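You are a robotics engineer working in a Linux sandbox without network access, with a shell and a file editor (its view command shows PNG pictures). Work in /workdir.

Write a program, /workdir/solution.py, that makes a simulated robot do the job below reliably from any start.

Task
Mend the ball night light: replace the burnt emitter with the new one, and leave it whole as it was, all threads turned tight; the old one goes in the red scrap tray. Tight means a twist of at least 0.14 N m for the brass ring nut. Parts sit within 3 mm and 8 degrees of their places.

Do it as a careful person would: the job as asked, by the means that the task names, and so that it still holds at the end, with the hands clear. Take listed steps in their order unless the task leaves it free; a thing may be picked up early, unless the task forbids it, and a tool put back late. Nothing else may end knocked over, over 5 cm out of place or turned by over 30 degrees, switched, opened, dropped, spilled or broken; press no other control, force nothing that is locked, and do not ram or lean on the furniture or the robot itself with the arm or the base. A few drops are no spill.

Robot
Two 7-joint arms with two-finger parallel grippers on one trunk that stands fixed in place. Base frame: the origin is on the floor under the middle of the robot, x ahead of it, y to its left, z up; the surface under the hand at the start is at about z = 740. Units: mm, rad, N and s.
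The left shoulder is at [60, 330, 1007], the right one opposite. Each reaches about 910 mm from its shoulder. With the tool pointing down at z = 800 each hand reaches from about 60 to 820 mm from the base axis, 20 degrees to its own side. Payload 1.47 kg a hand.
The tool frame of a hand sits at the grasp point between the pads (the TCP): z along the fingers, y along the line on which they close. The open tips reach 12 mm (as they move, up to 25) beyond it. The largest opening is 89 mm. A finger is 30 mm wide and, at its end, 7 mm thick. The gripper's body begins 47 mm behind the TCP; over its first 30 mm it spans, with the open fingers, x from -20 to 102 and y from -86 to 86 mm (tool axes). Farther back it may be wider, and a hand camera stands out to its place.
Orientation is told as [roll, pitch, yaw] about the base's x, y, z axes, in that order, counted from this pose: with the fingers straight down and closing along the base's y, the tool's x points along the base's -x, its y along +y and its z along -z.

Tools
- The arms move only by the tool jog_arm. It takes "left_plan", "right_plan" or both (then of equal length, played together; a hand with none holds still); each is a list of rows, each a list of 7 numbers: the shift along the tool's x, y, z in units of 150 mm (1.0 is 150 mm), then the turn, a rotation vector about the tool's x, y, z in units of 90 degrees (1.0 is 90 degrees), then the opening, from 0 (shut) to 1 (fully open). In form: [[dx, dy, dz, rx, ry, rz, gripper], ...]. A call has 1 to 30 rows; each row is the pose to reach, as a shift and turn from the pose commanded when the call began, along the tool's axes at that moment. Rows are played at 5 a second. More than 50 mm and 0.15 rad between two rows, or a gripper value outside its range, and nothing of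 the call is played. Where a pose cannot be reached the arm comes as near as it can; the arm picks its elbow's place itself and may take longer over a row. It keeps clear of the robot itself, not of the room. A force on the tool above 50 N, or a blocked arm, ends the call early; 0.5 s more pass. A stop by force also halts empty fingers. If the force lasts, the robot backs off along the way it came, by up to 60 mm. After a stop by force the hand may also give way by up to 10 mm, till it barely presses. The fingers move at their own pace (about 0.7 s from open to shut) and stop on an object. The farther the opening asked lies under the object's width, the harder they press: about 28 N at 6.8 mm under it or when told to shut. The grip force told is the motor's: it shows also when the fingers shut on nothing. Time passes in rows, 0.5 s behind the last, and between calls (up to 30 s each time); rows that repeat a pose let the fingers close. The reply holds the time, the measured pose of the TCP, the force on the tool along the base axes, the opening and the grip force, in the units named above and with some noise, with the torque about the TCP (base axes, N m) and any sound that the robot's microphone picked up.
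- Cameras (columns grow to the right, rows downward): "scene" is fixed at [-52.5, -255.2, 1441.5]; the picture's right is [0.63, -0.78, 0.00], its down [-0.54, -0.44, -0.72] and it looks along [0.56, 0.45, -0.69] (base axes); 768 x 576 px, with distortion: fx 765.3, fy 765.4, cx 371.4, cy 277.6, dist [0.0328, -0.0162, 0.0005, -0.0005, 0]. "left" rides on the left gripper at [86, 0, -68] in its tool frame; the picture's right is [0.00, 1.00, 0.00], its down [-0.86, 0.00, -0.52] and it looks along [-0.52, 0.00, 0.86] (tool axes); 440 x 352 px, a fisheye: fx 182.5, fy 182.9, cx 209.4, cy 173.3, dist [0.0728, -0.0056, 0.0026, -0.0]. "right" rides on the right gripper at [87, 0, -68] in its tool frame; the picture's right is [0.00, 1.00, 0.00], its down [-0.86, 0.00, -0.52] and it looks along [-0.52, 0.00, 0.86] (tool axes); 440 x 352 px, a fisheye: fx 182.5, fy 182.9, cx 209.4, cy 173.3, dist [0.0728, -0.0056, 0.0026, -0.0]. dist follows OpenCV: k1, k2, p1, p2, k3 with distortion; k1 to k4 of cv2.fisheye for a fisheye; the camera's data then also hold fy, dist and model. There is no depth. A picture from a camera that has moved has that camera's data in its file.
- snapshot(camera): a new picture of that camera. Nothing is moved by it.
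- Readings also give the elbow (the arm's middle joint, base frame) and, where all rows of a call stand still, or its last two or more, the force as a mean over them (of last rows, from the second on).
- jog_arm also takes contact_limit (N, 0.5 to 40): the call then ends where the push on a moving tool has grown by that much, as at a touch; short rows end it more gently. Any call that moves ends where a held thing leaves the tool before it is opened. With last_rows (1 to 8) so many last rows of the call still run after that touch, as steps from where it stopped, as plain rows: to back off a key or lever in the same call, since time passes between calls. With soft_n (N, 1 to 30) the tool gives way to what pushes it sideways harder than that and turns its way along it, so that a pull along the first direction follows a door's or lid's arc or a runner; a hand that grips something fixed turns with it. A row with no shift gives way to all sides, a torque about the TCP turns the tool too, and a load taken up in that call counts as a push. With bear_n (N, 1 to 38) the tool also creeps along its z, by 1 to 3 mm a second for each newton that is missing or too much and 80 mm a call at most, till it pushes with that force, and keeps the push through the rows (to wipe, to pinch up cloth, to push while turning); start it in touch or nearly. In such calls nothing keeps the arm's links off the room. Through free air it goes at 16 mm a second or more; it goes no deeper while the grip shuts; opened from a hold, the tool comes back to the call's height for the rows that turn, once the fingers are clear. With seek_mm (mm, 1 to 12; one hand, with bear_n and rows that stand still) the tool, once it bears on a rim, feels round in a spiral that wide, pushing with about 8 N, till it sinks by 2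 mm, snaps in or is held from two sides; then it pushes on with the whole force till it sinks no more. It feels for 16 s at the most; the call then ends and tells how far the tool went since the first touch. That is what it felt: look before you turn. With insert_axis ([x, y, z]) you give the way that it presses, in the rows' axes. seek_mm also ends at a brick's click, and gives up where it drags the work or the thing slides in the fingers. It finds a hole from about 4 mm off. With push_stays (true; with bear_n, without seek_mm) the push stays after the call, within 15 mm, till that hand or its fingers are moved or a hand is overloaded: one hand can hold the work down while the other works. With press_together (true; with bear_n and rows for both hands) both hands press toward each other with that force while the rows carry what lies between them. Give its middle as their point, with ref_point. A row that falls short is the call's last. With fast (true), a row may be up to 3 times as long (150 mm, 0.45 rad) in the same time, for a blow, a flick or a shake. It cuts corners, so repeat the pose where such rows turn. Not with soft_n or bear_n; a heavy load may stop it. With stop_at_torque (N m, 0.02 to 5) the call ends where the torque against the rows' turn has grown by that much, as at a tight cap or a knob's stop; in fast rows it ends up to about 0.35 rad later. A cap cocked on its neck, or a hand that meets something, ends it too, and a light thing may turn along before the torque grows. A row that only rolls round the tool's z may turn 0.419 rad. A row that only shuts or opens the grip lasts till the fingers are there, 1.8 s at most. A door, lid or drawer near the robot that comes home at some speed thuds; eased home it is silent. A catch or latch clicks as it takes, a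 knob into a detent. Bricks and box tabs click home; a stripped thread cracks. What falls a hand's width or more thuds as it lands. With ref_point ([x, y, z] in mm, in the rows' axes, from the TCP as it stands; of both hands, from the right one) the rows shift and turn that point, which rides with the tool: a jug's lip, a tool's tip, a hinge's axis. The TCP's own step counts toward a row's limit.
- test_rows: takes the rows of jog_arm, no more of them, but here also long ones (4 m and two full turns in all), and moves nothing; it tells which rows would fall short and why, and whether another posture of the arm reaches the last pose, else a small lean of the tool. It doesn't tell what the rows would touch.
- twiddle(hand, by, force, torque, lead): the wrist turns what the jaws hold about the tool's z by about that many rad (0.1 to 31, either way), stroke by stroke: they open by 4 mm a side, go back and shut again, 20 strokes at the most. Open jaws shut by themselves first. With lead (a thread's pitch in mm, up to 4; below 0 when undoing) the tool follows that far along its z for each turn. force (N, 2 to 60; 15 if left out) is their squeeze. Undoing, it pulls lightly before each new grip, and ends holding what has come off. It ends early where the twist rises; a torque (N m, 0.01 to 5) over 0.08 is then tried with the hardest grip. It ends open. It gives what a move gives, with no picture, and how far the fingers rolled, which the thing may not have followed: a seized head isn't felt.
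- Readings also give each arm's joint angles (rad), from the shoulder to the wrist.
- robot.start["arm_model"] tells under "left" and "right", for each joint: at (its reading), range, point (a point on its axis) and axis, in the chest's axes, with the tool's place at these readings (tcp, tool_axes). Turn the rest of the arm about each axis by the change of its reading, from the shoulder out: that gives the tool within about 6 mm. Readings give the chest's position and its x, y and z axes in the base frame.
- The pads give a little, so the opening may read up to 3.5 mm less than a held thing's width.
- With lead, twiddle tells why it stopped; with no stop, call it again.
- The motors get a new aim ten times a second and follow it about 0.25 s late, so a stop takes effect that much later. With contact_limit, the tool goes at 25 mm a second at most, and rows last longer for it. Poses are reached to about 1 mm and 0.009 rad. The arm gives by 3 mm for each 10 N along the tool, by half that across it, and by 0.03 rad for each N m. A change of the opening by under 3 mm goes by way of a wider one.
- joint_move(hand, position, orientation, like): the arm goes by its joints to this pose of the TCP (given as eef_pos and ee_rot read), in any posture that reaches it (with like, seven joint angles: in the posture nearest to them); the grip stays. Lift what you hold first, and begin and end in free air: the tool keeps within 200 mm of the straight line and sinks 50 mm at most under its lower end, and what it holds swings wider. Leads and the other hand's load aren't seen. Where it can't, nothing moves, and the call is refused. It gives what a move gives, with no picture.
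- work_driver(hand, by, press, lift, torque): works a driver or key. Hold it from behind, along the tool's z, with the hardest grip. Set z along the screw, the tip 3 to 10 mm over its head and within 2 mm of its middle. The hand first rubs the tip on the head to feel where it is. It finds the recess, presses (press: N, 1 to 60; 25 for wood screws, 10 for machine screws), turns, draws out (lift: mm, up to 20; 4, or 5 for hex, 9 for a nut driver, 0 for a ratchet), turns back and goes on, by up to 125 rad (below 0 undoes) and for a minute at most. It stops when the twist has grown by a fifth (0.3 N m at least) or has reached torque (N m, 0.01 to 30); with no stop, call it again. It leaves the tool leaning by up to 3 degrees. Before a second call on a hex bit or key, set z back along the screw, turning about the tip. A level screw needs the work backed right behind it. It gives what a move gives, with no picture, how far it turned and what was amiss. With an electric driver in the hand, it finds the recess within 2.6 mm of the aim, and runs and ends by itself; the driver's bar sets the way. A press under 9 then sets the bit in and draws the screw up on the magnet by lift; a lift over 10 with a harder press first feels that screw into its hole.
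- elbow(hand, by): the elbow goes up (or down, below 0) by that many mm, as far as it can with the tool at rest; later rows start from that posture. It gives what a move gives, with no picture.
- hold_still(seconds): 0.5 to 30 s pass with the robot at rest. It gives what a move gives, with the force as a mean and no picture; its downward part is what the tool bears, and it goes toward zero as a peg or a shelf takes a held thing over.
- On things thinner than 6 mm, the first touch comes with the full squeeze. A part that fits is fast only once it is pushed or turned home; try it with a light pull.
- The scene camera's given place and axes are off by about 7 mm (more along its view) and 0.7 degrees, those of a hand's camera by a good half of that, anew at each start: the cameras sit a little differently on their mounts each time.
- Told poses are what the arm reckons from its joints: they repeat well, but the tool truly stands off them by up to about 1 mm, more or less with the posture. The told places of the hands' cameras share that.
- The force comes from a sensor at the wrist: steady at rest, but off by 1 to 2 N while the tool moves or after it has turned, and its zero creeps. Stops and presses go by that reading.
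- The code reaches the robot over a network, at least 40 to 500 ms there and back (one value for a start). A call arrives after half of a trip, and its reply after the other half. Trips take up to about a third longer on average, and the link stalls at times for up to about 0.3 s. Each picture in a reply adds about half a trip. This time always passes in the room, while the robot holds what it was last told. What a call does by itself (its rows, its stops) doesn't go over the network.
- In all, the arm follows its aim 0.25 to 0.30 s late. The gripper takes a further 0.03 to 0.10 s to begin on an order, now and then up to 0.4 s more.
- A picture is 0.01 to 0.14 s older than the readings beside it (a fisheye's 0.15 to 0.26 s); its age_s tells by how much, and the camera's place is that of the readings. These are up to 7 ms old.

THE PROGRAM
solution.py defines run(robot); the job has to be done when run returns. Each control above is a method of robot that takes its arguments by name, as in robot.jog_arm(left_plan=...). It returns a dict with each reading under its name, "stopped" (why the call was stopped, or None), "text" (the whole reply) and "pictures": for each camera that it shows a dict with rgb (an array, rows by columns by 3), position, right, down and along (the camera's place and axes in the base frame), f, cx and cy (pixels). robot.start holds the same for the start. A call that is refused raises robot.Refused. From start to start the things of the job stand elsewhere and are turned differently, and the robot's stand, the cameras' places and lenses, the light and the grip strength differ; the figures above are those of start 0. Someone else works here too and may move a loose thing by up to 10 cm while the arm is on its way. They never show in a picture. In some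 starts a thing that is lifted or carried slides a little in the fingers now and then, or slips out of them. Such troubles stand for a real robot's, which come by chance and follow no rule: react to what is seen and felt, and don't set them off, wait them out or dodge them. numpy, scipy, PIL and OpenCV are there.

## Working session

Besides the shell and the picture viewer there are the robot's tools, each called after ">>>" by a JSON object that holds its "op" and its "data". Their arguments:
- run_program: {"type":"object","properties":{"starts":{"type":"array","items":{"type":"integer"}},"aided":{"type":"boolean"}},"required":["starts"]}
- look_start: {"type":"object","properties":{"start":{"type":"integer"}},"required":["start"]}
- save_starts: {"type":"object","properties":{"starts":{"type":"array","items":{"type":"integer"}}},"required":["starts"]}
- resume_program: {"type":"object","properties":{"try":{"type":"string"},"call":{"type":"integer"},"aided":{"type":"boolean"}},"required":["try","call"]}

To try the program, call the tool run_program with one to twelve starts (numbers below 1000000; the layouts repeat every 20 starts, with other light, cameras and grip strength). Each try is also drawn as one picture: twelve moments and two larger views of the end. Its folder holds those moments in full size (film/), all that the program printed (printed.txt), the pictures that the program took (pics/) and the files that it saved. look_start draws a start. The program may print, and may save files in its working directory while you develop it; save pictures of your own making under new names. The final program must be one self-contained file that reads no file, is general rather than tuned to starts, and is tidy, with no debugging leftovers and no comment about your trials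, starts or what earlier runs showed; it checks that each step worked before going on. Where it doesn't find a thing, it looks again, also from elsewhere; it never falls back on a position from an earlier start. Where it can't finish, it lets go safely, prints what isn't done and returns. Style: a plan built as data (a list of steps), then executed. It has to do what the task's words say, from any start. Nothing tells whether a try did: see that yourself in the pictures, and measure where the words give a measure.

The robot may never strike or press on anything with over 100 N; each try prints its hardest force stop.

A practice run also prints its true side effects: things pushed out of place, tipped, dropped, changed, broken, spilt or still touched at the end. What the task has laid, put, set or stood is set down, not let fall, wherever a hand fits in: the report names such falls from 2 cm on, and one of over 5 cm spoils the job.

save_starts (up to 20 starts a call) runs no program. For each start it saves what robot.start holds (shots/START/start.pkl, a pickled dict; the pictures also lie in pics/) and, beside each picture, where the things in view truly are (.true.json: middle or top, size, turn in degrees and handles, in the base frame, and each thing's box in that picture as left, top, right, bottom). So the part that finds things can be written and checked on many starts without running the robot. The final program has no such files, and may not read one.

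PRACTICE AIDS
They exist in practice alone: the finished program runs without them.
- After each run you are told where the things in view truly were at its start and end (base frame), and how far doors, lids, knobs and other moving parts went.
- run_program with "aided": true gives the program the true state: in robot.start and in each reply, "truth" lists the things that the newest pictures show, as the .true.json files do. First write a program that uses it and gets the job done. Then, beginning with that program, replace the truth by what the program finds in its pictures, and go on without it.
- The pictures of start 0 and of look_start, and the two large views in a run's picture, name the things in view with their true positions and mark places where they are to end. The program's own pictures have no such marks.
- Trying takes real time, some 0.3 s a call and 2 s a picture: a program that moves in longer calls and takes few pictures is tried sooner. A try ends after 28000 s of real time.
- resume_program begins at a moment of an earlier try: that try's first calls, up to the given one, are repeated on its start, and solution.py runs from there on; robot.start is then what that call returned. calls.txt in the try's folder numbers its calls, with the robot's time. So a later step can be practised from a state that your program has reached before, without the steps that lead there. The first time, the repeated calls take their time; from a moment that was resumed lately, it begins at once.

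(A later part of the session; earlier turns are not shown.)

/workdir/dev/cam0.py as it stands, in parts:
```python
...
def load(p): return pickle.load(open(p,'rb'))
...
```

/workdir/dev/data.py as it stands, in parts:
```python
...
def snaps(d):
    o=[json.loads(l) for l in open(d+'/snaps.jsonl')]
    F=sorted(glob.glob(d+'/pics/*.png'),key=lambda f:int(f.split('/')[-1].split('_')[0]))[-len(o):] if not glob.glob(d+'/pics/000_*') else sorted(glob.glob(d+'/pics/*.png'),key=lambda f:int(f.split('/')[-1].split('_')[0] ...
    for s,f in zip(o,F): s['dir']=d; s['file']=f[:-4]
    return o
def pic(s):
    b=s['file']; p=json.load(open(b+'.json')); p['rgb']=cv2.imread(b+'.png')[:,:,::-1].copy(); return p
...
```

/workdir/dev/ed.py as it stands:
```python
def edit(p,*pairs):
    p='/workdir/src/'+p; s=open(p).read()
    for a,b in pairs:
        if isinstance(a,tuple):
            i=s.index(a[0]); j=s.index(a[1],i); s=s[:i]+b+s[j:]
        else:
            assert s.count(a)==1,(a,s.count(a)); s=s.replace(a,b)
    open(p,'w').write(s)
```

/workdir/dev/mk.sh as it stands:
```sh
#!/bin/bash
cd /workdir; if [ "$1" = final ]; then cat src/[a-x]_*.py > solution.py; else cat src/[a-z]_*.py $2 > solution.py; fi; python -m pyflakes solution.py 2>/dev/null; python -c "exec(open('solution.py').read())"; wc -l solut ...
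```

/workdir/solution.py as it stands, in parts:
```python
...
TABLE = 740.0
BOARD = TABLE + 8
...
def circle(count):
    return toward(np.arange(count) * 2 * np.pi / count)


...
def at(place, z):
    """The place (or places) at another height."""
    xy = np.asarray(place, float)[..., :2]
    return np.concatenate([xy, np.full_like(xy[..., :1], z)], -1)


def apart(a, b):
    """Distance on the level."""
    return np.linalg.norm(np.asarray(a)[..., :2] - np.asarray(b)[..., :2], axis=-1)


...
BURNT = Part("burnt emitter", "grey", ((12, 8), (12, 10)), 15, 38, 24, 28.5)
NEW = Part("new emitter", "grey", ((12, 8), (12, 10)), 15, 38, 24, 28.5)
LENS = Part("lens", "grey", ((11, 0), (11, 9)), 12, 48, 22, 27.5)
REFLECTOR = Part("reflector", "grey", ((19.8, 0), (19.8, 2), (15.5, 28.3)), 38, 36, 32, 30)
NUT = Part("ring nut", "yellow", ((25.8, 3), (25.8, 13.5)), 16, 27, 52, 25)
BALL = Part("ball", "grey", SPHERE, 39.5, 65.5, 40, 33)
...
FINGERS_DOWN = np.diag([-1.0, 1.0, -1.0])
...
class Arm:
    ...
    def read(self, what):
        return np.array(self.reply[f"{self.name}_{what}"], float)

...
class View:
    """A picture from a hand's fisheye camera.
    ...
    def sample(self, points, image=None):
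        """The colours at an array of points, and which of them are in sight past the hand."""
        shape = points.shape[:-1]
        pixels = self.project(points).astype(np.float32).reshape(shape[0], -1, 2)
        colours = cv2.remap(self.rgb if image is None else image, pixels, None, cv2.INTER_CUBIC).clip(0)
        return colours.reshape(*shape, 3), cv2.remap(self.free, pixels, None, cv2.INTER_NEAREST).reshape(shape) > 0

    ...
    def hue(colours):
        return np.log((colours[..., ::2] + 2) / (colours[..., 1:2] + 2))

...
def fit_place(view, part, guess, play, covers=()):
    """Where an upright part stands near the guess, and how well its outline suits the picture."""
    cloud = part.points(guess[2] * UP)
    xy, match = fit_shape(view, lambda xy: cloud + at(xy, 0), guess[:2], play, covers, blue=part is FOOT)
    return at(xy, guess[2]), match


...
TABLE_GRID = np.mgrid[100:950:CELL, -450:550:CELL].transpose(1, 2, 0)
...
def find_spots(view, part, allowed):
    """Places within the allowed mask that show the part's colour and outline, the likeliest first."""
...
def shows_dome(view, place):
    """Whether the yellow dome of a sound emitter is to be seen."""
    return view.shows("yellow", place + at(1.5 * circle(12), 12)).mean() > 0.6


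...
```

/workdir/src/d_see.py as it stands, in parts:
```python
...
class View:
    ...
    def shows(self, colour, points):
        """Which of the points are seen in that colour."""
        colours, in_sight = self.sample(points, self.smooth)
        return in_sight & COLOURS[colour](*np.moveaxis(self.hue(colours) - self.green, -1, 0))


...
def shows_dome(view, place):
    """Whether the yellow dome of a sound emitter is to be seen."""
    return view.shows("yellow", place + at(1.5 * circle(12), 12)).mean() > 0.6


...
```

View /tmp/b.png

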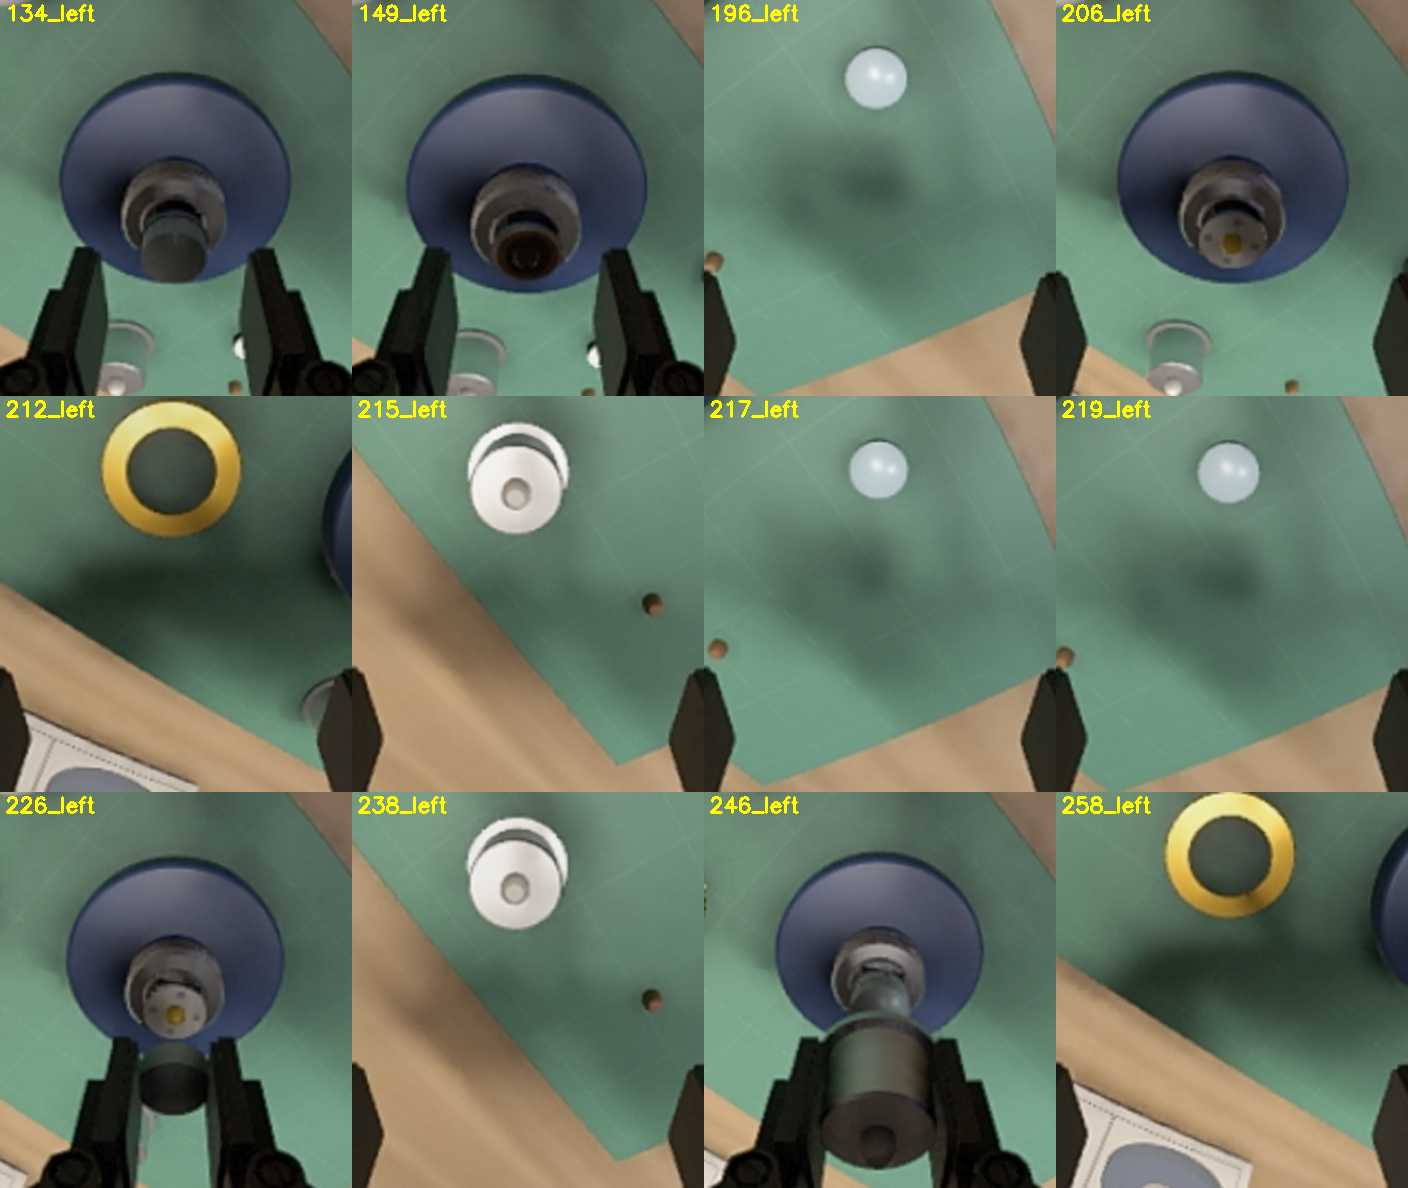

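View /tmp/a.png

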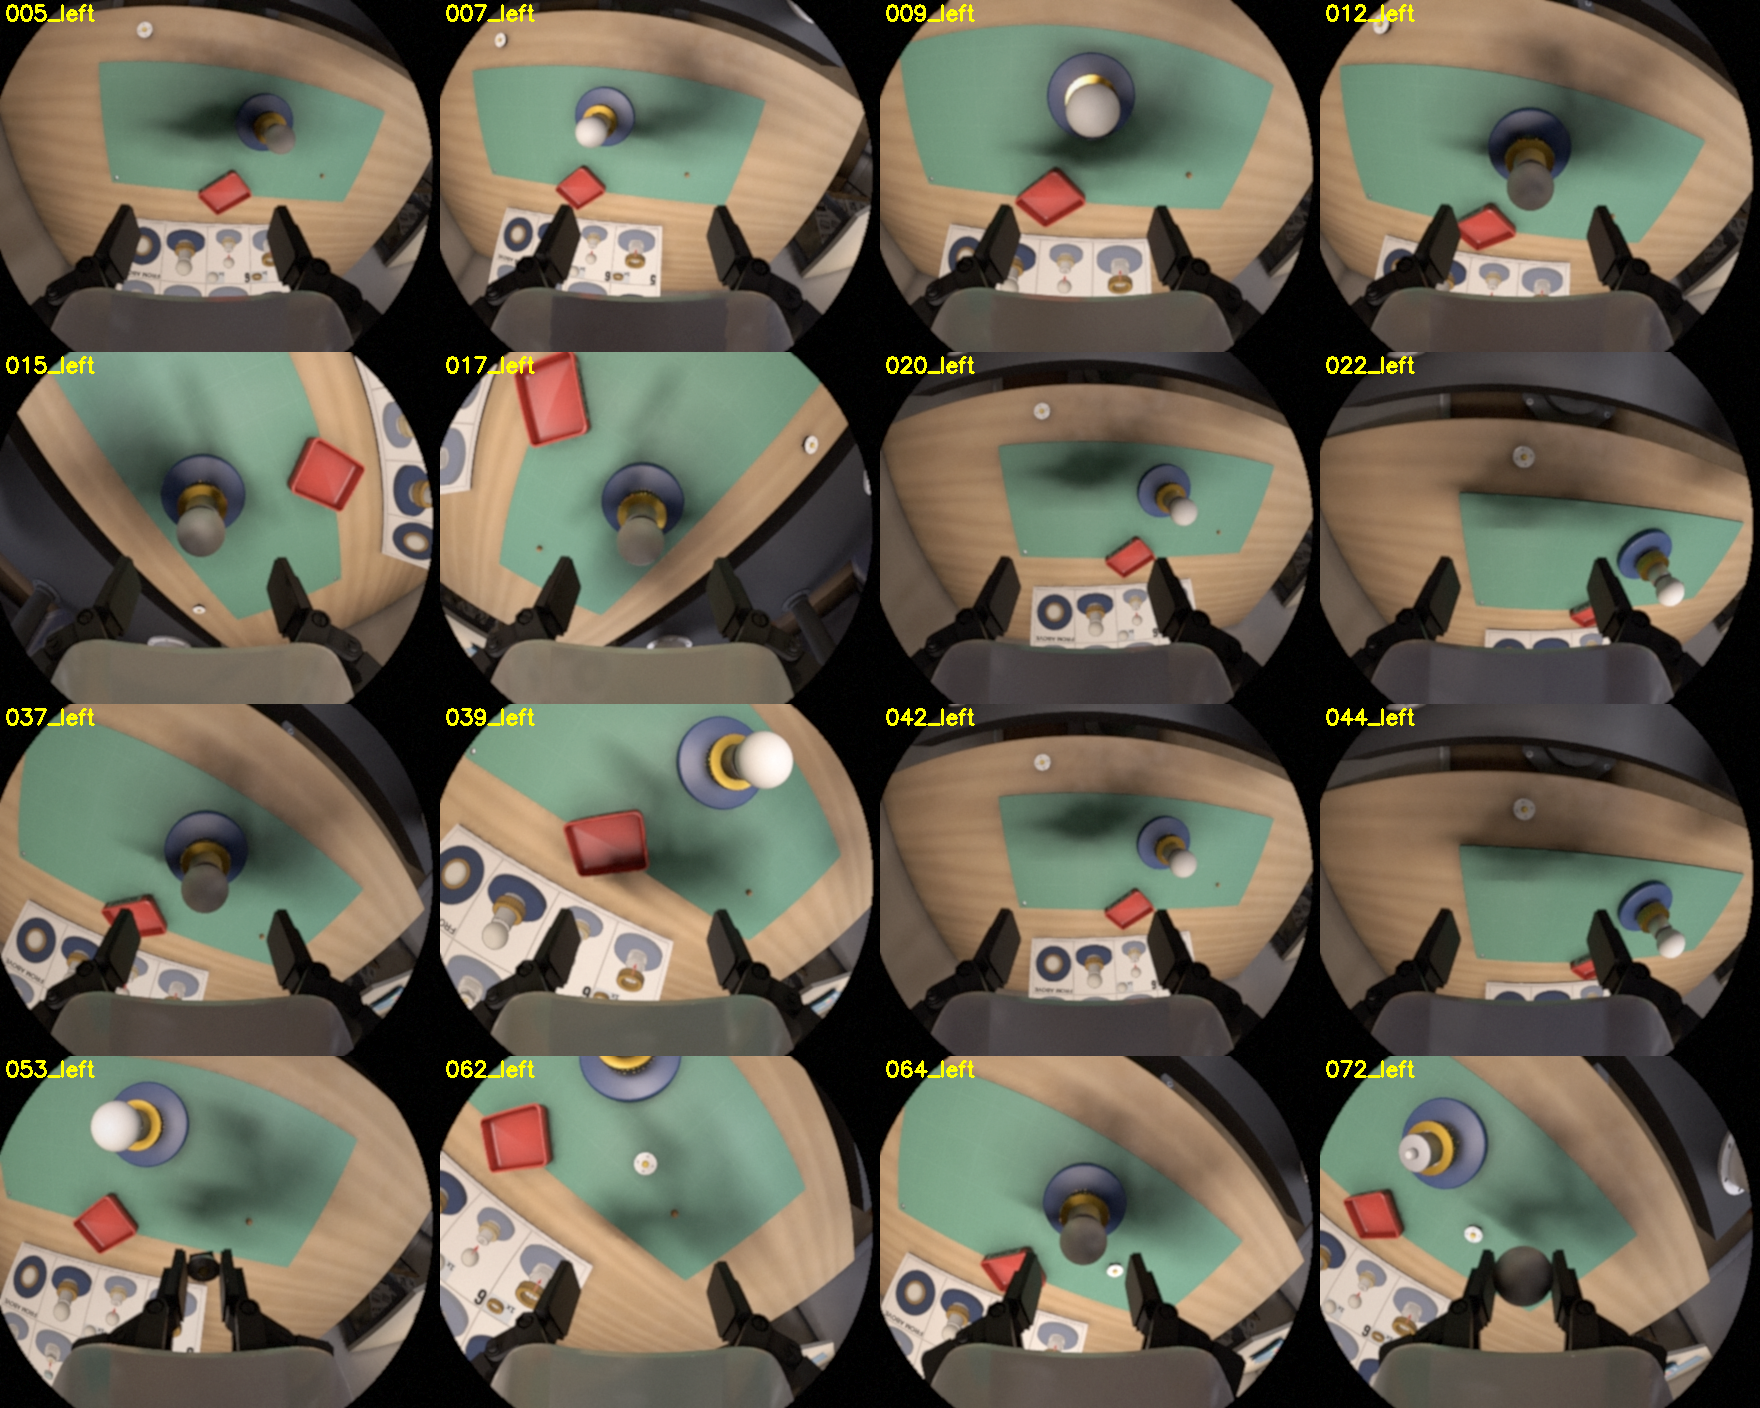

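```bash
cd /workdir && sed -n 15,45p runs/030_start114/calls.txt; for n in 020 022 042 044; do python -c "
import json;d=json.load(open('runs/030_start114/pics/${n}_left.json'));print({k:d[k] for k in d if k in('position','along','right')})"; done; cat dev/data.py | head -60
```

```text
15 27.4 s jog_arm
16 27.5 s snapshot
17 29.5 s jog_arm
18 29.6 s snapshot
19 31.0 s jog_arm
20 32.6 s jog_arm
21 33.3 s jog_arm
22 34.9 s jog_arm
23 35.7 s jog_arm
24 37.3 s jog_arm
25 38.0 s jog_arm
26 38.8 s jog_arm
27 41.6 s jog_arm
28 43.2 s jog_arm
29 44.1 s jog_arm
30 44.2 s snapshot
31 46.0 s jog_arm
32 46.1 s snapshot
33 48.5 s jog_arm
34 48.6 s snapshot
35 50.6 s jog_arm
36 50.7 s snapshot
37 52.0 s jog_arm
38 57.6 s jog_arm
39 59.2 s jog_arm
40 60.8 s jog_arm
41 63.2 s jog_arm
42 66.4 s jog_arm
43 66.5 s snapshot
44 67.5 s jog_arm
45 73.1 s jog_arm
{'position': [265.2, -122.8, 1045.8], 'right': [-0.0047, 1.0, -0.0028], 'along': [0.518, 0.0001, -0.8554]}
{'position': [206.3, -192.0, 954.0], 'right': [-0.0696, 0.9976, -0.0016], 'along': [0.5164, 0.0348, -0.8556]}
{'position': [265.6, -123.2, 1046.7], 'right': [-0.0109, 0.9999, -0.0031], 'along': [0.5165, 0.003, -0.8563]}
{'position': [206.5, -192.6, 954.2], 'right': [-0.0667, 0.9978, -0.0005], 'along': [0.514, 0.034, -0.8571]}
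import json,cv2,numpy as np,glob
def snaps(d):
    o=[json.loads(l) for l in open(d+'/snaps.jsonl')]
    F=sorted(glob.glob(d+'/pics/*.png'),key=lambda f:int(f.split('/')[-1].split('_')[0]))[-len(o):] if not glob.glob(d+'/pics/000_*') else sorted(glob.glob(d+'/pics/*.png'),key=lambda f:int(f.split('/')[-1].split('_')[0]))[3:]
    for s,f in zip(o,F): s['dir']=d; s['file']=f[:-4]
    return o
def pic(s):
    b=s['file']; p=json.load(open(b+'.json')); p['rgb']=cv2.imread(b+'.png')[:,:,::-1].copy(); return p
def mont(ims,cols,path='/tmp/a.png'):
    h=max(i.shape[0] for i in ims); w=max(i.shape[1] for i in ims)
    ims=[np.pad(i,((0,h-i.shape[0]),(0,w-i.shape[1]),(0,0))) for i in ims]
    while len(ims)%cols: ims.append(ims[0]*0)
    cv2.imwrite(path,np.vstack([np.hstack(ims[i:i+cols]) for i in range(0,len(ims),cols)])[:,:,::-1])
def lab(im,t):
    im=np.ascontiguousarray(np.clip(im,0,255).astype(np.uint8)); cv2.putText(im,t,(3,14),0,0.45,(255,255,0),1); return im
```

```bash
cd /workdir && cat > dev/e40.py <<'E'
import json,sys,glob
exec(open('/workdir/solution.py').read())
def view(d,n,w=89):
    p=json.load(open(f'{d}/pics/{n}_left.json')); p['rgb']=cv2.imread(f'{d}/pics/{n}_left.png')[:,:,::-1].copy()
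    A=np.array([p[k] for k in('right','down','along')])
    C=np.array([[0,1,0],[-.856,0,-.517],[-.517,0,.856]])
    axes=A.T@C
    off=C@np.array([86,0,-68.]); tcp=np.array(p['position'])-off@A
    return View(p,tcp,axes,w,np.r_[off,0,0,0,0])
if __name__=='__main__':
  d='runs/030_start114'
  for a,b in(('020','022'),('042','044')):
    v=view(d,a); al=(apart(TABLE_GRID,(60,330))>210)&(TABLE_GRID[...,0]>170)&(TABLE_GRID[...,0]<560)
    sp=find_spots(v,NEW,al); print(np.round(sp,1))
    v=view(d,b); print('tcp',v.tcp,'green',v.green)
    pl,m=fit_place(v,NEW,at(sp[0],TABLE),10); print(pl,m,shows_dome(v,pl))
    c,_=v.sample(pl+at(1.5*circle(12),12),v.smooth); print(np.round(v.hue(c)-v.green,2).T)
    c,_=v.sample(pl+at(9*circle(12),10),v.smooth); print(np.round(v.hue(c)-v.green,2).T)
E
python dev/e40.py
```

```text
[[ 243.5 -194.3  748. ]
 [ 195.1 -265.3  748. ]
 [ 196.   -38.4  748. ]]
tcp [ 292.144398 -186.1041    886.062444] green [-0.32222724 -0.21645892]
[ 242.1639275  -196.59979882  740.        ] 1.0 False
[[ 0.56  0.57  0.57  0.57  0.57  0.57  0.57  0.57  0.56  0.55  0.55  0.56]
 [-0.33 -0.36 -0.4  -0.43 -0.46 -0.45 -0.44 -0.39 -0.36 -0.32 -0.32 -0.32]]
[[0.41 0.42 0.43 0.43 0.42 0.42 0.42 0.41 0.42 0.42 0.42 0.43]
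 [0.15 0.16 0.15 0.14 0.14 0.14 0.15 0.15 0.15 0.14 0.14 0.15]]
[[ 242.7 -194.4  748. ]
 [ 194.2 -265.5  748. ]
 [ 195.3  -38.3  748. ]]
tcp [ 292.163372 -186.89777   886.016135] green [-0.32462114 -0.21762288]
[ 242.07652394 -196.5480486   740.        ] 1.0 True
[[ 0.58  0.58  0.58  0.58  0.58  0.58  0.58  0.58  0.58  0.58  0.58  0.58]
 [-0.42 -0.43 -0.45 -0.47 -0.5  -0.5  -0.47 -0.46 -0.43 -0.4  -0.4  -0.39]]
[[0.42 0.43 0.42 0.43 0.42 0.43 0.43 0.43 0.43 0.42 0.42 0.42]
 [0.15 0.16 0.15 0.15 0.15 0.15 0.15 0.15 0.14 0.15 0.15 0.15]]
```

```bash
cd /workdir && cat > dev/e41.py <<'E'
import json,sys,glob
sys.path.insert(0,'dev')
import data
exec(open('/workdir/solution.py').read())
P={'new':NEW,'burnt':BURNT,'lens':LENS,'reflector':REFLECTOR,'nut':NUT,'ball':BALL}
res={}
for d in sorted(glob.glob('runs/02[689]_*')):
    S=data.snaps(d)
    for s in S:
        if s['cam']!='left' or 'file' not in s or 'find_loose/look_at' not in s['tag']: continue
        p=data.pic(s); axes=Rotation.from_euler('xyz',s['rot']).as_matrix()@FINGERS_DOWN
        v=View(p,np.array(s['tcp']),axes,s['w'],np.array(s['mount']))
        g=np.array(s['tcp'])+50*axes[:,0]
        n,t=min(s['T'].items(),key=lambda kv:apart(kv[1],g))
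        if apart(t,g)>45 or n not in P: n='none'; g=at(g,BOARD)
        else: g=at(t,t[5])
        pl,m=fit_place(v,NEW,g,10)
        h=lambda r,z:(v.hue(v.sample(pl+at(r*circle(12),z),v.smooth)[0])-v.green)
        a,b=h(1.5,12),h(9,10)
        res.setdefault(n,[]).append((round(m,2),*np.round([np.median(a[:,0]),np.median(a[:,1]),np.median(b[:,0]),np.median(b[:,1]),np.median(b[:,1])-np.median(a[:,1]),np.sort(b[:,1])[2]-np.median(a[:,1])],2).astype(float).round(2).tolist(),bool(shows_dome(v,pl)),s['file'][5:]))
for n,r in res.items():
    print(n,len(r)); r.sort(key=lambda x:x[5])
    for x in (r[:10]+r[-2:] if n=='new' else r[-4:]): print('  ',x)
E
OMP_NUM_THREADS=1 python dev/e41.py
```

```text
new 88
   (np.float64(1.0), 0.53, -0.44, 0.37, 0.14, 0.58, 0.56, True, '028_start76/pics/024_left')
   (np.float64(1.0), 0.48, -0.47, 0.35, 0.13, 0.6, 0.6, True, '029_start83/pics/022_left')
   (np.float64(0.98), 0.59, -0.46, 0.43, 0.15, 0.61, 0.6, True, '028_start70/pics/022_left')
   (np.float64(1.0), 0.5, -0.5, 0.36, 0.14, 0.64, 0.64, True, '028_start75/pics/022_left')
   (np.float64(1.0), 0.51, -0.53, 0.37, 0.13, 0.66, 0.66, True, '029_start84/pics/023_left')
   (np.float64(1.0), 0.59, -0.54, 0.4, 0.14, 0.68, 0.67, True, '026_start39/pics/022_left')
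   (np.float64(1.0), 0.53, -0.54, 0.37, 0.16, 0.7, 0.7, True, '026_start66/pics/022_left')
   (np.float64(1.0), 0.58, -0.56, 0.41, 0.14, 0.7, 0.69, True, '029_start80/pics/022_left')
   (np.float64(1.0), 0.58, -0.56, 0.42, 0.15, 0.71, 0.7, True, '028_start94/pics/022_left')
   (np.float64(1.0), 0.56, -0.59, 0.4, 0.15, 0.73, 0.73, True, '026_start47/pics/022_left')
   (np.float64(1.0), 0.62, -1.1, 0.43, 0.13, 1.23, 1.22, True, '029_start85/pics/153_left')
   (np.float64(1.0), 0.59, -1.28, 0.41, 0.11, 1.39, 1.37, True, '029_start82/pics/150_left')
lens 50
   (np.float64(0.27), 0.24, 0.17, 0.22, 0.17, -0.0, -0.01, False, '029_start87/pics/202_left')
   (np.float64(0.53), 0.27, 0.19, 0.24, 0.19, -0.0, -0.01, False, '029_start93/pics/197_left')
   (np.float64(0.52), 0.27, 0.2, 0.23, 0.19, -0.0, -0.01, False, '029_start96/pics/179_left')
   (np.float64(0.5), 0.28, 0.14, 0.28, 0.15, 0.01, -0.02, False, '028_start79/pics/179_left')
reflector 47
   (np.float64(0.38), 0.37, 0.14, 0.35, 0.15, 0.01, -0.0, False, '026_start39/pics/199_left')
   (np.float64(0.43), 0.4, 0.16, 0.39, 0.16, 0.01, -0.07, False, '026_start74/pics/232_left')
   (np.float64(0.42), 0.34, 0.14, 0.28, 0.15, 0.02, -0.07, False, '026_start42/pics/204_left')
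   (np.float64(0.37), 0.37, 0.13, 0.36, 0.15, 0.02, -0.02, False, '028_start77/pics/198_left')
nut 58
   (np.float64(0.32), 0.13, 0.02, 0.14, 0.02, -0.0, -0.02, False, '029_start96/pics/218_left')
   (np.float64(0.18), 0.14, 0.03, 0.16, 0.04, 0.01, -0.03, False, '029_start86/pics/190_left')
   (np.float64(0.25), 0.12, 0.02, 0.16, 0.02, 0.01, -0.03, False, '029_start87/pics/241_left')
   (np.float64(0.28), 0.15, 0.03, 0.19, 0.05, 0.02, -0.01, False, '028_start70/pics/230_left')
ball 56
   (np.float64(0.25), 0.33, 0.12, 0.36, 0.12, -0.0, -0.03, False, '029_start83/pics/284_left')
   (np.float64(0.17), 0.38, 0.13, 0.37, 0.13, -0.0, -0.02, False, '029_start86/pics/188_left')
   (np.float64(0.27), 0.38, 0.12, 0.4, 0.12, -0.0, -0.02, False, '029_start87/pics/312_left')
   (np.float64(0.25), 0.4, 0.11, 0.41, 0.11, -0.0, -0.02, False, '029_start93/pics/308_left')
none 18
   (np.float64(0.03), -0.06, -0.09, -0.05, -0.06, 0.03, 0.02, False, '029_start82/pics/162_left')
   (np.float64(0.2), 0.38, 0.12, 0.37, 0.15, 0.03, -0.01, False, '029_start85/pics/202_left')
   (np.float64(0.2), 0.87, -0.44, 0.86, -0.39, 0.05, -0.06, True, '029_start85/pics/196_left')
   (np.float64(0.18), 0.93, -0.48, 0.9, -0.41, 0.08, 0.06, True, '029_start85/pics/211_left')
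```

```bash
cd /workdir && python - <<'E'
exec(open('/workdir/dev/ed.py').read())
edit('d_see.py',('''    """Whether the yellow dome of a sound emitter is to be seen."""
    return view.shows("yellow", place + at(1.5 * circle(12), 12)).mean() > 0.6
''','''    """Whether the dome of a sound emitter is to be seen, which is much less blue than the white round it."""
    dome, white = (view.hue(view.sample(place + at(radius * circle(12), z), view.smooth)[0])[:, 1]
                   for radius, z in ((1.5, 12), (9, 10)))
    return np.percentile(white, 20) - np.median(dome) > 0.25
'''))
E
grep -h '# fit_place' runs/029_start80/log.txt | head -5; grep -h '# tray_in\|# post_turn\|# socket_turn\|# find_spots\|# fit_mount' runs/029_start80/log.txt | head -12
python - <<'E'
import glob,re,collections
R=collections.defaultdict(list)
for f in sorted(glob.glob('/workdir/runs/02[689]_*/log.txt')):
    for l in open(f):
        m=re.match(r'\s+# fit_place\s+(\w+) \[(.*?)\] -> \[(.*?)\] ([\d.]+)',l)
        if m: R[m[1]+(' held' if float(m[2].split()[2])>770 else '')].append((float(m[4]),f.split('/')[3][:3]+'_'+f.split('/')[3][9:]))
        m=re.match(r'\s+# (post_turn|socket_turn).*\|([\d.]+)',l)
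        if m: R[m[1]].append((float(m[2]),f.split('/')[3][:3]+'_'+f.split('/')[3][9:]))
for k,v in R.items(): print(k,len(v),' '.join('%.2f:%s'%x for x in sorted(v)[:14]))
E
```

```text
    # fit_place  foot [380.  78. 748.] -> [380.   79.6 748. ] 0.92
    # fit_place  foot [376.  80. 748.] -> [379.6  81.3 748. ] 0.92
    # fit_place  new [ 338. -102.  748.] -> [ 338.1 -101.1  748. ] 1.00
    # fit_place  new [ 198. -358.  748.] -> [ 198.7 -356.6  748. ] 0.48
    # fit_place  new [ 200. -404.  748.] -> [ 197.2 -402.9  748. ] 0.36
    # find_spots  foot  -> [380.   79.6 748. ]
    # find_spots  foot  -> [379.6  81.3 748. ]
    # tray_in  -> [476.2 -61.8] 4 [45. 35.]
    # fit_mount       [   0.3  -38.7 -102.6    0.     0.     0.     0. ] [379.6  81.3 748. ] -> [   1.5  -34.8 -106.4    0.    -0.     0.     0. ] [383.1  83.9 748. ]
    # tray_in  -> [482.3 -58.7] 5 [45. 35.]
    # find_spots  new  -> [ 338.1 -101.1  748. ] [ 198.7 -356.6  748. ]
    # tray_in  -> [481.1 -58.4] 4 [45. 35.]
    # tray_in  -> [480.9 -57.8] 4 [45. 35.]
    # post_turn  [383.4  84.3 748. ] -> -41.0deg|0.76
    # socket_turn  [ 337.8 -100.9  748. ] -> -29.0deg|0.90
foot 494 0.73:029_112 0.77:026_39 0.77:028_81 0.77:029_112 0.77:029_112 0.80:026_42 0.80:026_63 0.82:028_70 0.82:029_93 0.83:026_42 0.83:026_47 0.83:026_64 0.83:026_68 0.83:026_74
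new 394 0.00:026_72 0.00:028_92 0.02:026_39 0.03:028_77 0.03:029_82 0.05:029_132 0.09:028_71 0.10:028_78 0.12:026_72 0.12:029_80 0.12:029_82 0.15:026_65 0.15:026_66 0.15:028_77
post_turn 39 0.65:026_68 0.66:029_85 0.67:029_93 0.67:029_96 0.68:028_73 0.68:028_77 0.68:029_112 0.69:026_47 0.69:026_65 0.69:028_71 0.69:028_92 0.70:029_82 0.70:029_83 0.70:029_86
socket_turn 39 0.89:028_70 0.90:028_76 0.90:029_80 0.90:029_84 0.91:026_39 0.91:026_41 0.92:026_60 0.92:026_63 0.92:026_66 0.92:028_71 0.92:028_73 0.92:028_75 0.92:028_78 0.92:028_81
new held 36 0.47:026_60 0.66:028_92 0.67:029_80 0.78:029_87 0.79:026_47 0.81:026_39 0.81:026_65 0.83:028_73 0.84:029_93 0.85:029_86 0.86:028_76 0.86:028_94 0.87:026_74 0.87:028_69
lens 108 0.05:029_86 0.05:029_87 0.10:029_85 0.12:029_85 0.13:029_85 0.17:029_85 0.18:029_85 0.20:029_87 0.22:029_85 0.22:029_85 0.22:029_85 0.22:029_85 0.23:029_85 0.25:029_85
lens held 36 0.44:026_66 0.45:029_86 0.48:026_65 0.52:029_82 0.56:029_85 0.62:028_73 0.65:029_80 0.73:029_96 0.78:028_77 0.82:026_42 0.83:026_63 0.83:028_81 0.85:028_76 0.85:029_112
reflector 48 0.08:026_74 0.60:026_74 0.87:026_74 0.88:029_87 0.90:028_76 0.93:026_41 0.93:026_47 0.93:026_47 0.93:029_88 0.95:026_72 0.95:028_70 0.97:028_81 0.97:028_92 0.97:028_94
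reflector held 36 0.19:028_94 0.21:029_80 0.31:026_42 0.38:026_41 0.41:026_39 0.41:029_88 0.53:028_73 0.55:026_68 0.57:028_75 0.62:026_60 0.62:029_83 0.64:026_66 0.64:028_70 0.64:029_82
ring 78 0.00:026_41 0.00:026_63 0.00:026_63 0.00:026_63 0.00:026_63 0.02:029_88 0.13:026_63 0.18:026_63 0.20:026_63 0.22:026_63 0.23:026_63 0.27:026_63 0.27:026_63 0.27:026_63
ring held 36 0.14:029_80 0.16:028_70 0.17:029_112 0.23:029_82 0.24:026_64 0.28:028_81 0.28:029_87 0.28:029_88 0.30:026_41 0.32:028_94 0.33:028_69 0.34:026_47 0.34:026_65 0.35:029_93
ball 58 0.02:028_92 0.93:028_92 0.95:026_74 0.97:026_72 0.98:026_63 0.98:028_70 0.98:028_92 1.00:026_39 1.00:026_41 1.00:026_42 1.00:026_47 1.00:026_47 1.00:026_60 1.00:026_63
ball held 38 0.72:028_75 0.73:026_42 0.79:026_65 0.82:028_92 0.84:028_92 0.87:026_66 0.90:029_86 0.92:026_39 0.95:026_47 0.95:029_84 0.95:029_85 0.95:029_88 0.97:026_72 0.97:028_71
```

```bash
cd /workdir && python - <<'E'
import glob,re,collections,numpy as np
R=collections.defaultdict(list)
N={'new':'new','lens':'lens','ring':'nut','reflector':'reflector','ball':'ball'}
for f in sorted(glob.glob('/workdir/runs/02[689]_*/log.txt')):
    T={};tag='';nm=f.split('/')[3][:3]+'_'+f.split('/')[3][9:]
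    for l in open(f):
        w=l.split()
        if not w: continue
        if w[0]=='T': T[w[1]]=np.array(w[2:],float)
        if len(w)>2 and w[1]=='snap': tag=w[2]; k=w[0]
        m=re.match(r'\s+# fit_place\s+(\w+) \[(.*?)\] -> \[(.*?)\] ([\d.]+)',l)
        if m and m[1] in N and float(m[2].split()[2])<770 and N[m[1]] in T:
            p=np.array(m[3].split(),float); true=np.linalg.norm(p[:2]-T[N[m[1]]][:2])<12
            R[(m[1],'close' if tag.endswith('find_loose/look_at') else 'wide',bool(true))].append((float(m[4]),nm+':'+k))
for k,v in sorted(R.items()): print(k,len(v),' '.join('%.2f:%s'%x for x in sorted(v,reverse=not k[2])[:6]))
E
```

```text
('ball', 'close', False) 1 0.02:028_92:271
('ball', 'close', True) 56 0.93:028_92:352 0.95:026_74:279 0.97:026_72:162 0.98:026_63:80 0.98:028_70:258 0.98:028_92:397
('ball', 'wide', True) 1 1.00:028_92:273
('lens', 'close', False) 9 0.40:029_85:152 0.33:029_85:172 0.30:029_85:160 0.22:029_85:178 0.22:029_85:166 0.18:029_85:174
('lens', 'close', True) 50 0.68:029_85:150 0.68:029_85:158 0.70:029_85:146 0.70:029_85:164 0.70:029_85:170 0.73:029_85:182
('lens', 'wide', False) 42 0.77:029_86:166 0.73:029_85:176 0.72:029_85:154 0.65:029_86:166 0.57:029_85:168 0.53:029_85:176
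('lens', 'wide', True) 7 0.57:029_85:154 0.65:029_85:176 0.67:029_85:168 0.68:029_85:162 0.87:029_86:166 1.00:029_85:148
('new', 'close', False) 3 0.12:026_72:156 0.10:028_78:134 0.03:029_82:134
('new', 'close', True) 27 1.00:026_68:134 1.00:026_72:143 1.00:026_72:145 1.00:026_72:160 1.00:026_72:174 1.00:026_74:135
('new', 'wide', False) 21 0.77:029_82:136 0.63:029_82:136 0.57:028_78:136 0.52:029_82:136 0.52:026_72:158 0.50:028_78:136
('new', 'wide', True) 3 1.00:026_72:158 1.00:028_78:136 1.00:029_82:136
('reflector', 'close', False) 1 0.08:026_74:194
('reflector', 'close', True) 44 0.88:029_87:187 0.90:028_76:167 0.93:026_41:164 0.93:026_47:120 0.93:026_47:185 0.93:029_88:183
('reflector', 'wide', False) 2 0.87:026_74:196 0.60:026_74:196
('reflector', 'wide', True) 1 1.00:026_74:196
('ring', 'close', False) 3 0.13:026_63:102 0.02:029_88:216 0.00:026_41:182
('ring', 'close', True) 60 0.27:026_63:82 0.33:026_63:96 0.83:026_74:218 0.92:029_80:184 0.93:026_74:192 0.98:028_94:195
('ring', 'wide', False) 13 0.41:026_63:100 0.36:026_63:86 0.27:026_63:92 0.27:026_63:90 0.27:026_63:90 0.23:026_63:106
('ring', 'wide', True) 2 0.78:026_41:184 0.88:029_88:218
```

```bash
cd /workdir && cat runs/029_start85/printed.txt; awk '$1>=138 && $1<=215 && $1+0==$1 {p=1} $1>215 && $1+0==$1 {p=0} p' runs/029_start85/log.txt | grep -v 'find_spots' | cut -c1-130 | grep -v 'travel l' | head -90
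```

```text
The night light is mended.
138 plug_in/feel/travel  l t285.5 407,100.8,833.4 r -0.002,0,0.714 F -0.1,-0.1,-0.1 Tz 0.0 w 11.9 g 0.0 j7 1.0,0.0,-0.4,2.4,0.0,0.
139 plug_in/feel/touch_down/descend  l t286.8 408,100,832.5 r -0.002,0,0.714 F 0,0.1,-0.1 Tz 0.0 w 11.9 g 0.1 j7 1.0,0.0,-0.4,2.4,
140 plug_in/feel/touch_down  l t289.7 407.4,99.7,820.6 r -0.002,0,0.714 F 0.1,-0.2,0.4 Tz 0.0 w 11.9 g 0.0 j7 1.0,0.1,-0.4,2.4,0.1
    # touch_down  [407.3  99.8 821.2] -> -0.60
141 plug_in/feel/press  l t292.7 407.7,99.5,820.1 r -0.003,0.002,0.712 F -3.9,2.4,12.9 Tz 0.01 w 12.2 g 0.8 j7 1.0,0.1,-0.4,2.4,0.
142 plug_in/feel/press  l t293.9 407.5,99.6,820.4 r -0.004,0,0.714 F -0.5,-0.2,3.6 Tz 0.0 w 11.9 g 0.3 j7 1.0,0.1,-0.4,2.4,0.1,0.6
143 plug_in/feel  l t295 406.8,100.9,826.8 r -0.002,0,0.714 F -0.1,-0.3,0 Tz -0.01 w 11.9 g 0.1 j7 1.0,0.1,-0.4,2.4,0.0,0.7,-1.9  
## put back the lens
144 lay_on/lay_ready/find_loose/look_at/travel  l t296.2 406.5,101,832.8 r -0.002,0,0.714 F 0.1,0.2,-0.2 Tz -0.01 w 11.9 g 0.0 j7 
145 lay_on/lay_ready/find_loose/look_at/travel  l t298.5 473.5,239,834 r -0.002,-0.002,0.992 F 0.1,-0.2,0 Tz -0.02 w 88.9 g 0.1 j7
146 snap  lay_on/lay_ready/find_loose/look_at
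      T new 407 99 793 -113 0 786
    # fit_place  lens [470. 196. 748.] -> [471.  196.3 748. ] 0.70
147 lay_on/lay_ready/find_loose/guesses/look_at/travel  l t301 473.9,238.1,927.6 r 0.002,-0.005,0.99 F 0.2,-0.2,0 Tz 0.0 w 88.9 g 
148 snap  lay_on/lay_ready/find_loose/guesses/look_at
    # fit_place  lens [470. 196. 748.] -> [470.8 196.1 748. ] 1.00
    # fit_place  lens [286. 150. 748.] -> [278.  152.3 748. ] 0.40
    # fit_place  lens [424. 126. 748.] -> [429.2 129.2 748. ] 0.12
    # fit_place  lens [418.  82. 748.] -> [411.   82.5 748. ] 0.37
    # fit_place  lens [400. 130. 748.] -> [394.5 134.4 748. ] 0.25
    # fit_place  lens [388.  94. 748.] -> [394.3  95.7 748. ] 0.40
149 lay_on/lay_ready/find_loose/look_at/travel  l t303.6 473.9,238.7,833.5 r 0.002,-0.005,0.99 F 0.3,0,0.1 Tz 0.0 w 88.9 g 0.0 j7 
150 snap  lay_on/lay_ready/find_loose/look_at
    # fit_place  lens [470.8 196.1 748. ] -> [470.9 196.2 748. ] 0.68
151 lay_on/lay_ready/find_loose/look_at/travel  l t306 432.6,127.5,833.6 r 0.002,0.002,0.693 F -0.1,-0.1,-0.2 Tz 0.0 w 88.9 g 0.0 
152 snap  lay_on/lay_ready/find_loose/look_at
    # fit_place  lens [394.3  95.7 762.5] -> [405.2  96.4 762.5] 0.40
153 lay_on/lay_ready/find_loose/guesses/scan/look_at/travel  l t309.5 317.8,-68.7,977.5 r 0.004,0,0.007 F 0,-0.1,0 Tz -0.01 w 88.9
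154 snap  lay_on/lay_ready/find_loose/guesses/scan/look_at
    # fit_place  lens [474. 200. 748.] -> [474.2 201.2 748. ] 0.57
    # fit_place  lens [190.   2. 748.] -> [187.9   1.  748. ] 0.52
    # fit_place  lens [318. 176. 748.] -> [317.8 170.7 748. ] 0.72
    # fit_place  lens [ 190. -214.  748.] -> [ 193.4 -206.8  748. ] 0.53
    # fit_place  lens [ 190. -102.  748.] -> [193.7 -97.3 748. ] 0.48
    # fit_place  lens [ 190. -250.  748.] -> [ 194.2 -239.7  748. ] 0.27
    # fit_place  lens [190. -62. 748.] -> [192.6 -61.1 748. ] 0.47
    # fit_place  lens [190. -32. 748.] -> [192.5 -38.2 748. ] 0.45
155 lay_on/lay_ready/find_loose/look_at/travel  l t313.5 354.3,205.3,833.7 r 0,0.004,0.747 F 0,-0.4,-0.1 Tz 0.01 w 88.9 g 0.0 j7 0
156 snap  lay_on/lay_ready/find_loose/look_at
    # fit_place  lens [317.8 170.7 748. ] -> [320.1 180.7 748. ] 0.13
157 lay_on/lay_ready/find_loose/look_at/travel  l t316.2 475.8,243.8,833.7 r -0.002,-0.004,0.998 F 0,-0.2,0 Tz -0.01 w 88.9 g 0.1 
158 snap  lay_on/lay_ready/find_loose/look_at
    # fit_place  lens [474.2 201.2 748. ] -> [471.5 196.6 748. ] 0.68
159 lay_on/lay_ready/find_loose/look_at/travel  l t321.8 243,-208.9,834.3 r 0.002,-0.002,-0.031 F 0.2,-0.5,0.1 Tz 0.01 w 88.9 g 0.
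160 snap  lay_on/lay_ready/find_loose/look_at
    # fit_place  lens [ 193.4 -206.8  740. ] -> [ 189.4 -210.8  740. ] 0.30
161 lay_on/lay_ready/find_loose/guesses/scan/look_at/travel  l t326.2 347.9,152.3,977.2 r 0.002,-0.002,0.248 F 0.2,-0.3,0 Tz 0.01 
162 snap  lay_on/lay_ready/find_loose/guesses/scan/look_at
    # fit_place  lens [472. 196. 748.] -> [472.1 195.9 748. ] 0.68
    # fit_place  lens [190. 144. 748.] -> [194.3 144.2 748. ] 0.28
    # fit_place  lens [170. 106. 748.] -> [178.4  97.5 748. ] 0.23
    # fit_place  lens [172.  74. 748.] -> [172.6  72.9 748. ] 0.17
    # fit_place  lens [330.   8. 748.] -> [330.   12.8 748. ] 0.30
    # fit_place  lens [158. 140. 748.] -> [155.6 137.8 748. ] 0.33
    # fit_place  lens [194.  40. 748.] -> [195.2  37.9 748. ] 0.32
    # fit_place  lens [426. 108. 748.] -> [431.4 102.4 748. ] 0.53
163 lay_on/lay_ready/find_loose/look_at/travel  l t329.4 475.3,238.4,833.9 r -0.002,-0.002,0.991 F 0.2,-0.4,0.4 Tz -0.01 w 88.9 g 
164 snap  lay_on/lay_ready/find_loose/look_at
    # fit_place  lens [472.1 195.9 748. ] -> [471.5 196.4 748. ] 0.70
165 lay_on/lay_ready/find_loose/look_at/travel  l t331.9 467.1,136.2,834.1 r 0,-0.002,0.749 F 0,-0.3,-0.2 Tz 0.0 w 88.9 g 0.0 j7 0
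166 snap  lay_on/lay_ready/find_loose/look_at
    # fit_place  lens [431.4 102.4 762.5] -> [441.4 106.2 762.5] 0.22
167 lay_on/lay_ready/find_loose/guesses/scan/look_at/travel  l t335.6 258.3,42,978.1 r -0.001,0.002,-0.468 F -0.2,-0.4,-0.5 Tz 0.0
168 snap  lay_on/lay_ready/find_loose/guesses/scan/look_at
    # fit_place  lens [474. 198. 748.] -> [471.8 197.  748. ] 0.67
    # fit_place  lens [326. 158. 748.] -> [322.3 154.4 748. ] 0.57
    # fit_place  lens [340.  20. 748.] -> [336.2  17.2 748. ] 0.25
    # fit_place  lens [430. 110. 748.] -> [444.5 104.4 748. ] 0.22
    # fit_place  lens [ 182. -282.  748.] -> [ 191.7 -287.2  748. ] 0.53
    # fit_place  lens [ 162. -188.  748.] -> [ 152.9 -187.6  748. ] 0.25
    # fit_place  lens [ 170. -226.  748.] -> [ 174.6 -227.6  748. ] 0.25
    # fit_place  lens [156.  62. 748.] -> [154.   62.1 748. ] 0.22
169 lay_on/lay_ready/find_loose/look_at/travel  l t339.7 475.4,239.4,834.2 r 0,0.003,0.988 F 0.1,-0.1,0.1 Tz 0.0 w 88.9 g 0.1 j7 0
170 snap  lay_on/lay_ready/find_loose/look_at
    # fit_place  lens [471.8 197.  748. ] -> [471.2 196.7 748. ] 0.70
171 lay_on/lay_ready/find_loose/look_at/travel  l t342.3 360.3,186.8,834.1 r -0.005,-0.003,0.709 F 0,-0.3,-0.1 Tz 0.0 w 88.9 g 0.0
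172 snap  lay_on/lay_ready/find_loose/look_at
    # fit_place  lens [322.3 154.4 748. ] -> [316.6 153.7 748. ] 0.33
173 lay_on/lay_ready/find_loose/look_at/travel  l t347.4 241.1,-290.3,834.5 r 0.004,0,-0.061 F 0,-0.6,-0.3 Tz 0.01 w 88.9 g 0.1 j7
174 snap  lay_on/lay_ready/find_loose/look_at
    # fit_place  lens [ 191.7 -287.2  740. ] -> [ 188.5 -287.1  740. ] 0.18
175 lay_on/lay_ready/find_loose/guesses/scan/look_at/travel  l t351.2 339,-17.7,977.7 r 0.005,0.005,1.305 F -0.1,-0.1,-0.1 Tz 0.0 
176 snap  lay_on/lay_ready/find_loose/guesses/scan/look_at
    # fit_place  lens [472. 198. 748.] -> [473.9 202.5 748. ] 0.65
    # fit_place  lens [196. -18. 748.] -> [196.8 -13.3 748. ] 0.42
    # fit_place  lens [302. 180. 748.] -> [300.8 174.5 748. ] 0.73
    # fit_place  lens [ 198. -126.  748.] -> [ 205.2 -126.2  748. ] 0.43
    # fit_place  lens [322.  46. 748.] -> [325.8  41.5 748. ] 0.30
    # fit_place  lens [408. 124. 748.] -> [417.6 133.7 748. ] 0.10
    # fit_place  lens [428. 112. 748.] -> [426.8 115.  748. ] 0.48
```

```bash
cd /workdir && diff <(sed -n '1,/^import json, traceback/p' runs/029_start85/solution.py) dev/final_030.py | head -120; cat > dev/e42.py <<'E'
import json,sys,glob,pickle
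sys.path.insert(0,'dev')
import data
exec(open('/workdir/solution.py').read())
P={'new':NEW,'lens':LENS,'reflector':REFLECTOR,'nut':NUT,'ball':BALL}
res={}
for d in sorted(glob.glob('runs/02[689]_*')):
    S=data.snaps(d)
    for s in S:
        if s['cam']!='left' or 'file' not in s or not s['tag'].endswith('find_loose/look_at'): continue
        p=data.pic(s); axes=Rotation.from_euler('xyz',s['rot']).as_matrix()@FINGERS_DOWN
        v=View(p,np.array(s['tcp']),axes,s['w'],np.array(s['mount']))
        g=np.array(s['tcp'])+50*axes[:,0]
        n,t=min(s['T'].items(),key=lambda kv:apart(kv[1],g))
        if apart(t,g)>45 or n not in P or t[5]>770: n='none'; g=at(g,BOARD)
        else: g=at(t,t[5])
        for k,part in P.items():
            pl,m=fit_place(v,part,g,10)
            res.setdefault((k,n),[]).append((round(float(m),2),s['file'][5:].replace('start','').replace('/pics/',':')[:-5]))
for (k,n),r in sorted(res.items()):
    r.sort(reverse=k!=n); print(k,'on',n,len(r),r[:7 if k==n else 3])
E
dev/mk.sh final; OMP_NUM_THREADS=1 python dev/e42.py
```

```text
1202,1204d1201
< 
< 
< import json, traceback, time
1218 solution.py
ball on ball 56 [(0.13, '028_92:411'), (0.2, '028_92:317'), (0.5, '028_92:398'), (0.52, '028_92:424'), (0.67, '028_92:341'), (0.73, '028_92:370'), (0.73, '028_92:385')]
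ball on lens 50 [(0.27, '029_85:207'), (0.27, '029_82:210'), (0.25, '029_85:217')]
ball on new 88 [(0.3, '029_87:022'), (0.3, '029_84:023'), (0.28, '028_70:022')]
ball on none 18 [(0.27, '029_85:202'), (0.23, '029_85:211'), (0.23, '026_63:103')]
ball on nut 58 [(0.55, '026_65:216'), (0.53, '028_79:218'), (0.5, '026_74:226')]
ball on reflector 47 [(0.67, '026_68:211'), (0.65, '029_88:218'), (0.63, '026_47:218')]
lens on ball 56 [(0.32, '028_92:317'), (0.32, '028_77:284'), (0.3, '028_92:343')]
lens on lens 50 [(0.68, '029_85:185'), (0.7, '029_85:180'), (0.7, '029_85:207'), (0.7, '029_85:220'), (0.72, '029_85:200'), (0.75, '029_86:199'), (0.8, '029_86:201')]
lens on new 88 [(1.0, '029_93:022'), (0.93, '026_74:022'), (0.92, '029_132:043')]
lens on none 18 [(0.4, '026_63:103'), (0.38, '029_85:187'), (0.38, '026_63:119')]
lens on nut 58 [(0.35, '029_80:219'), (0.35, '026_68:231'), (0.33, '029_93:238')]
lens on reflector 47 [(0.53, '029_87:193'), (0.5, '028_94:210'), (0.5, '026_47:146')]
new on ball 56 [(0.35, '028_92:341'), (0.33, '029_82:316'), (0.33, '026_42:291')]
new on lens 50 [(0.65, '026_60:179'), (0.65, '026_39:179'), (0.6, '029_86:199')]
new on new 88 [(0.93, '029_112:024'), (0.97, '026_72:022'), (0.98, '028_70:022'), (0.98, '029_132:024'), (1.0, '026_39:022'), (1.0, '026_39:151'), (1.0, '026_41:022')]
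new on none 18 [(0.42, '029_85:187'), (0.4, '026_63:119'), (0.38, '026_63:103')]
new on nut 58 [(0.37, '029_82:171'), (0.33, '029_83:216'), (0.33, '029_82:251')]
new on reflector 47 [(0.55, '026_47:146'), (0.5, '029_88:218'), (0.5, '026_60:200')]
nut on ball 56 [(0.48, '028_92:317'), (0.33, '028_92:343'), (0.33, '028_69:302')]
nut on lens 50 [(0.18, '029_85:193'), (0.18, '028_94:190'), (0.17, '029_86:201')]
nut on new 88 [(0.25, '029_84:023'), (0.23, '028_69:022'), (0.22, '029_88:022')]
nut on none 18 [(0.33, '029_85:187'), (0.33, '026_63:119'), (0.25, '029_85:196')]
nut on nut 58 [(0.83, '026_74:254'), (0.9, '029_80:219'), (0.93, '026_74:226'), (0.98, '029_84:223'), (0.98, '029_84:225'), (1.0, '026_39:218'), (1.0, '026_41:219')]
nut on reflector 47 [(0.33, '028_71:197'), (0.32, '028_92:227'), (0.32, '028_81:196')]
reflector on ball 56 [(0.65, '026_68:297'), (0.63, '026_74:320'), (0.62, '029_93:308')]
reflector on lens 50 [(0.28, '029_85:200'), (0.28, '029_84:183'), (0.27, '029_86:199')]
reflector on new 88 [(0.37, '029_87:022'), (0.3, '029_112:024'), (0.3, '026_47:022')]
reflector on none 18 [(0.35, '026_63:103'), (0.32, '029_85:202'), (0.27, '029_85:196')]
reflector on nut 58 [(0.62, '029_112:253'), (0.62, '026_74:254'), (0.62, '026_74:226')]
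reflector on reflector 47 [(0.82, '029_87:221'), (0.9, '028_76:204'), (0.93, '026_41:195'), (0.93, '029_88:218'), (0.95, '026_72:256'), (0.95, '028_70:211'), (0.97, '026_47:146')]
```

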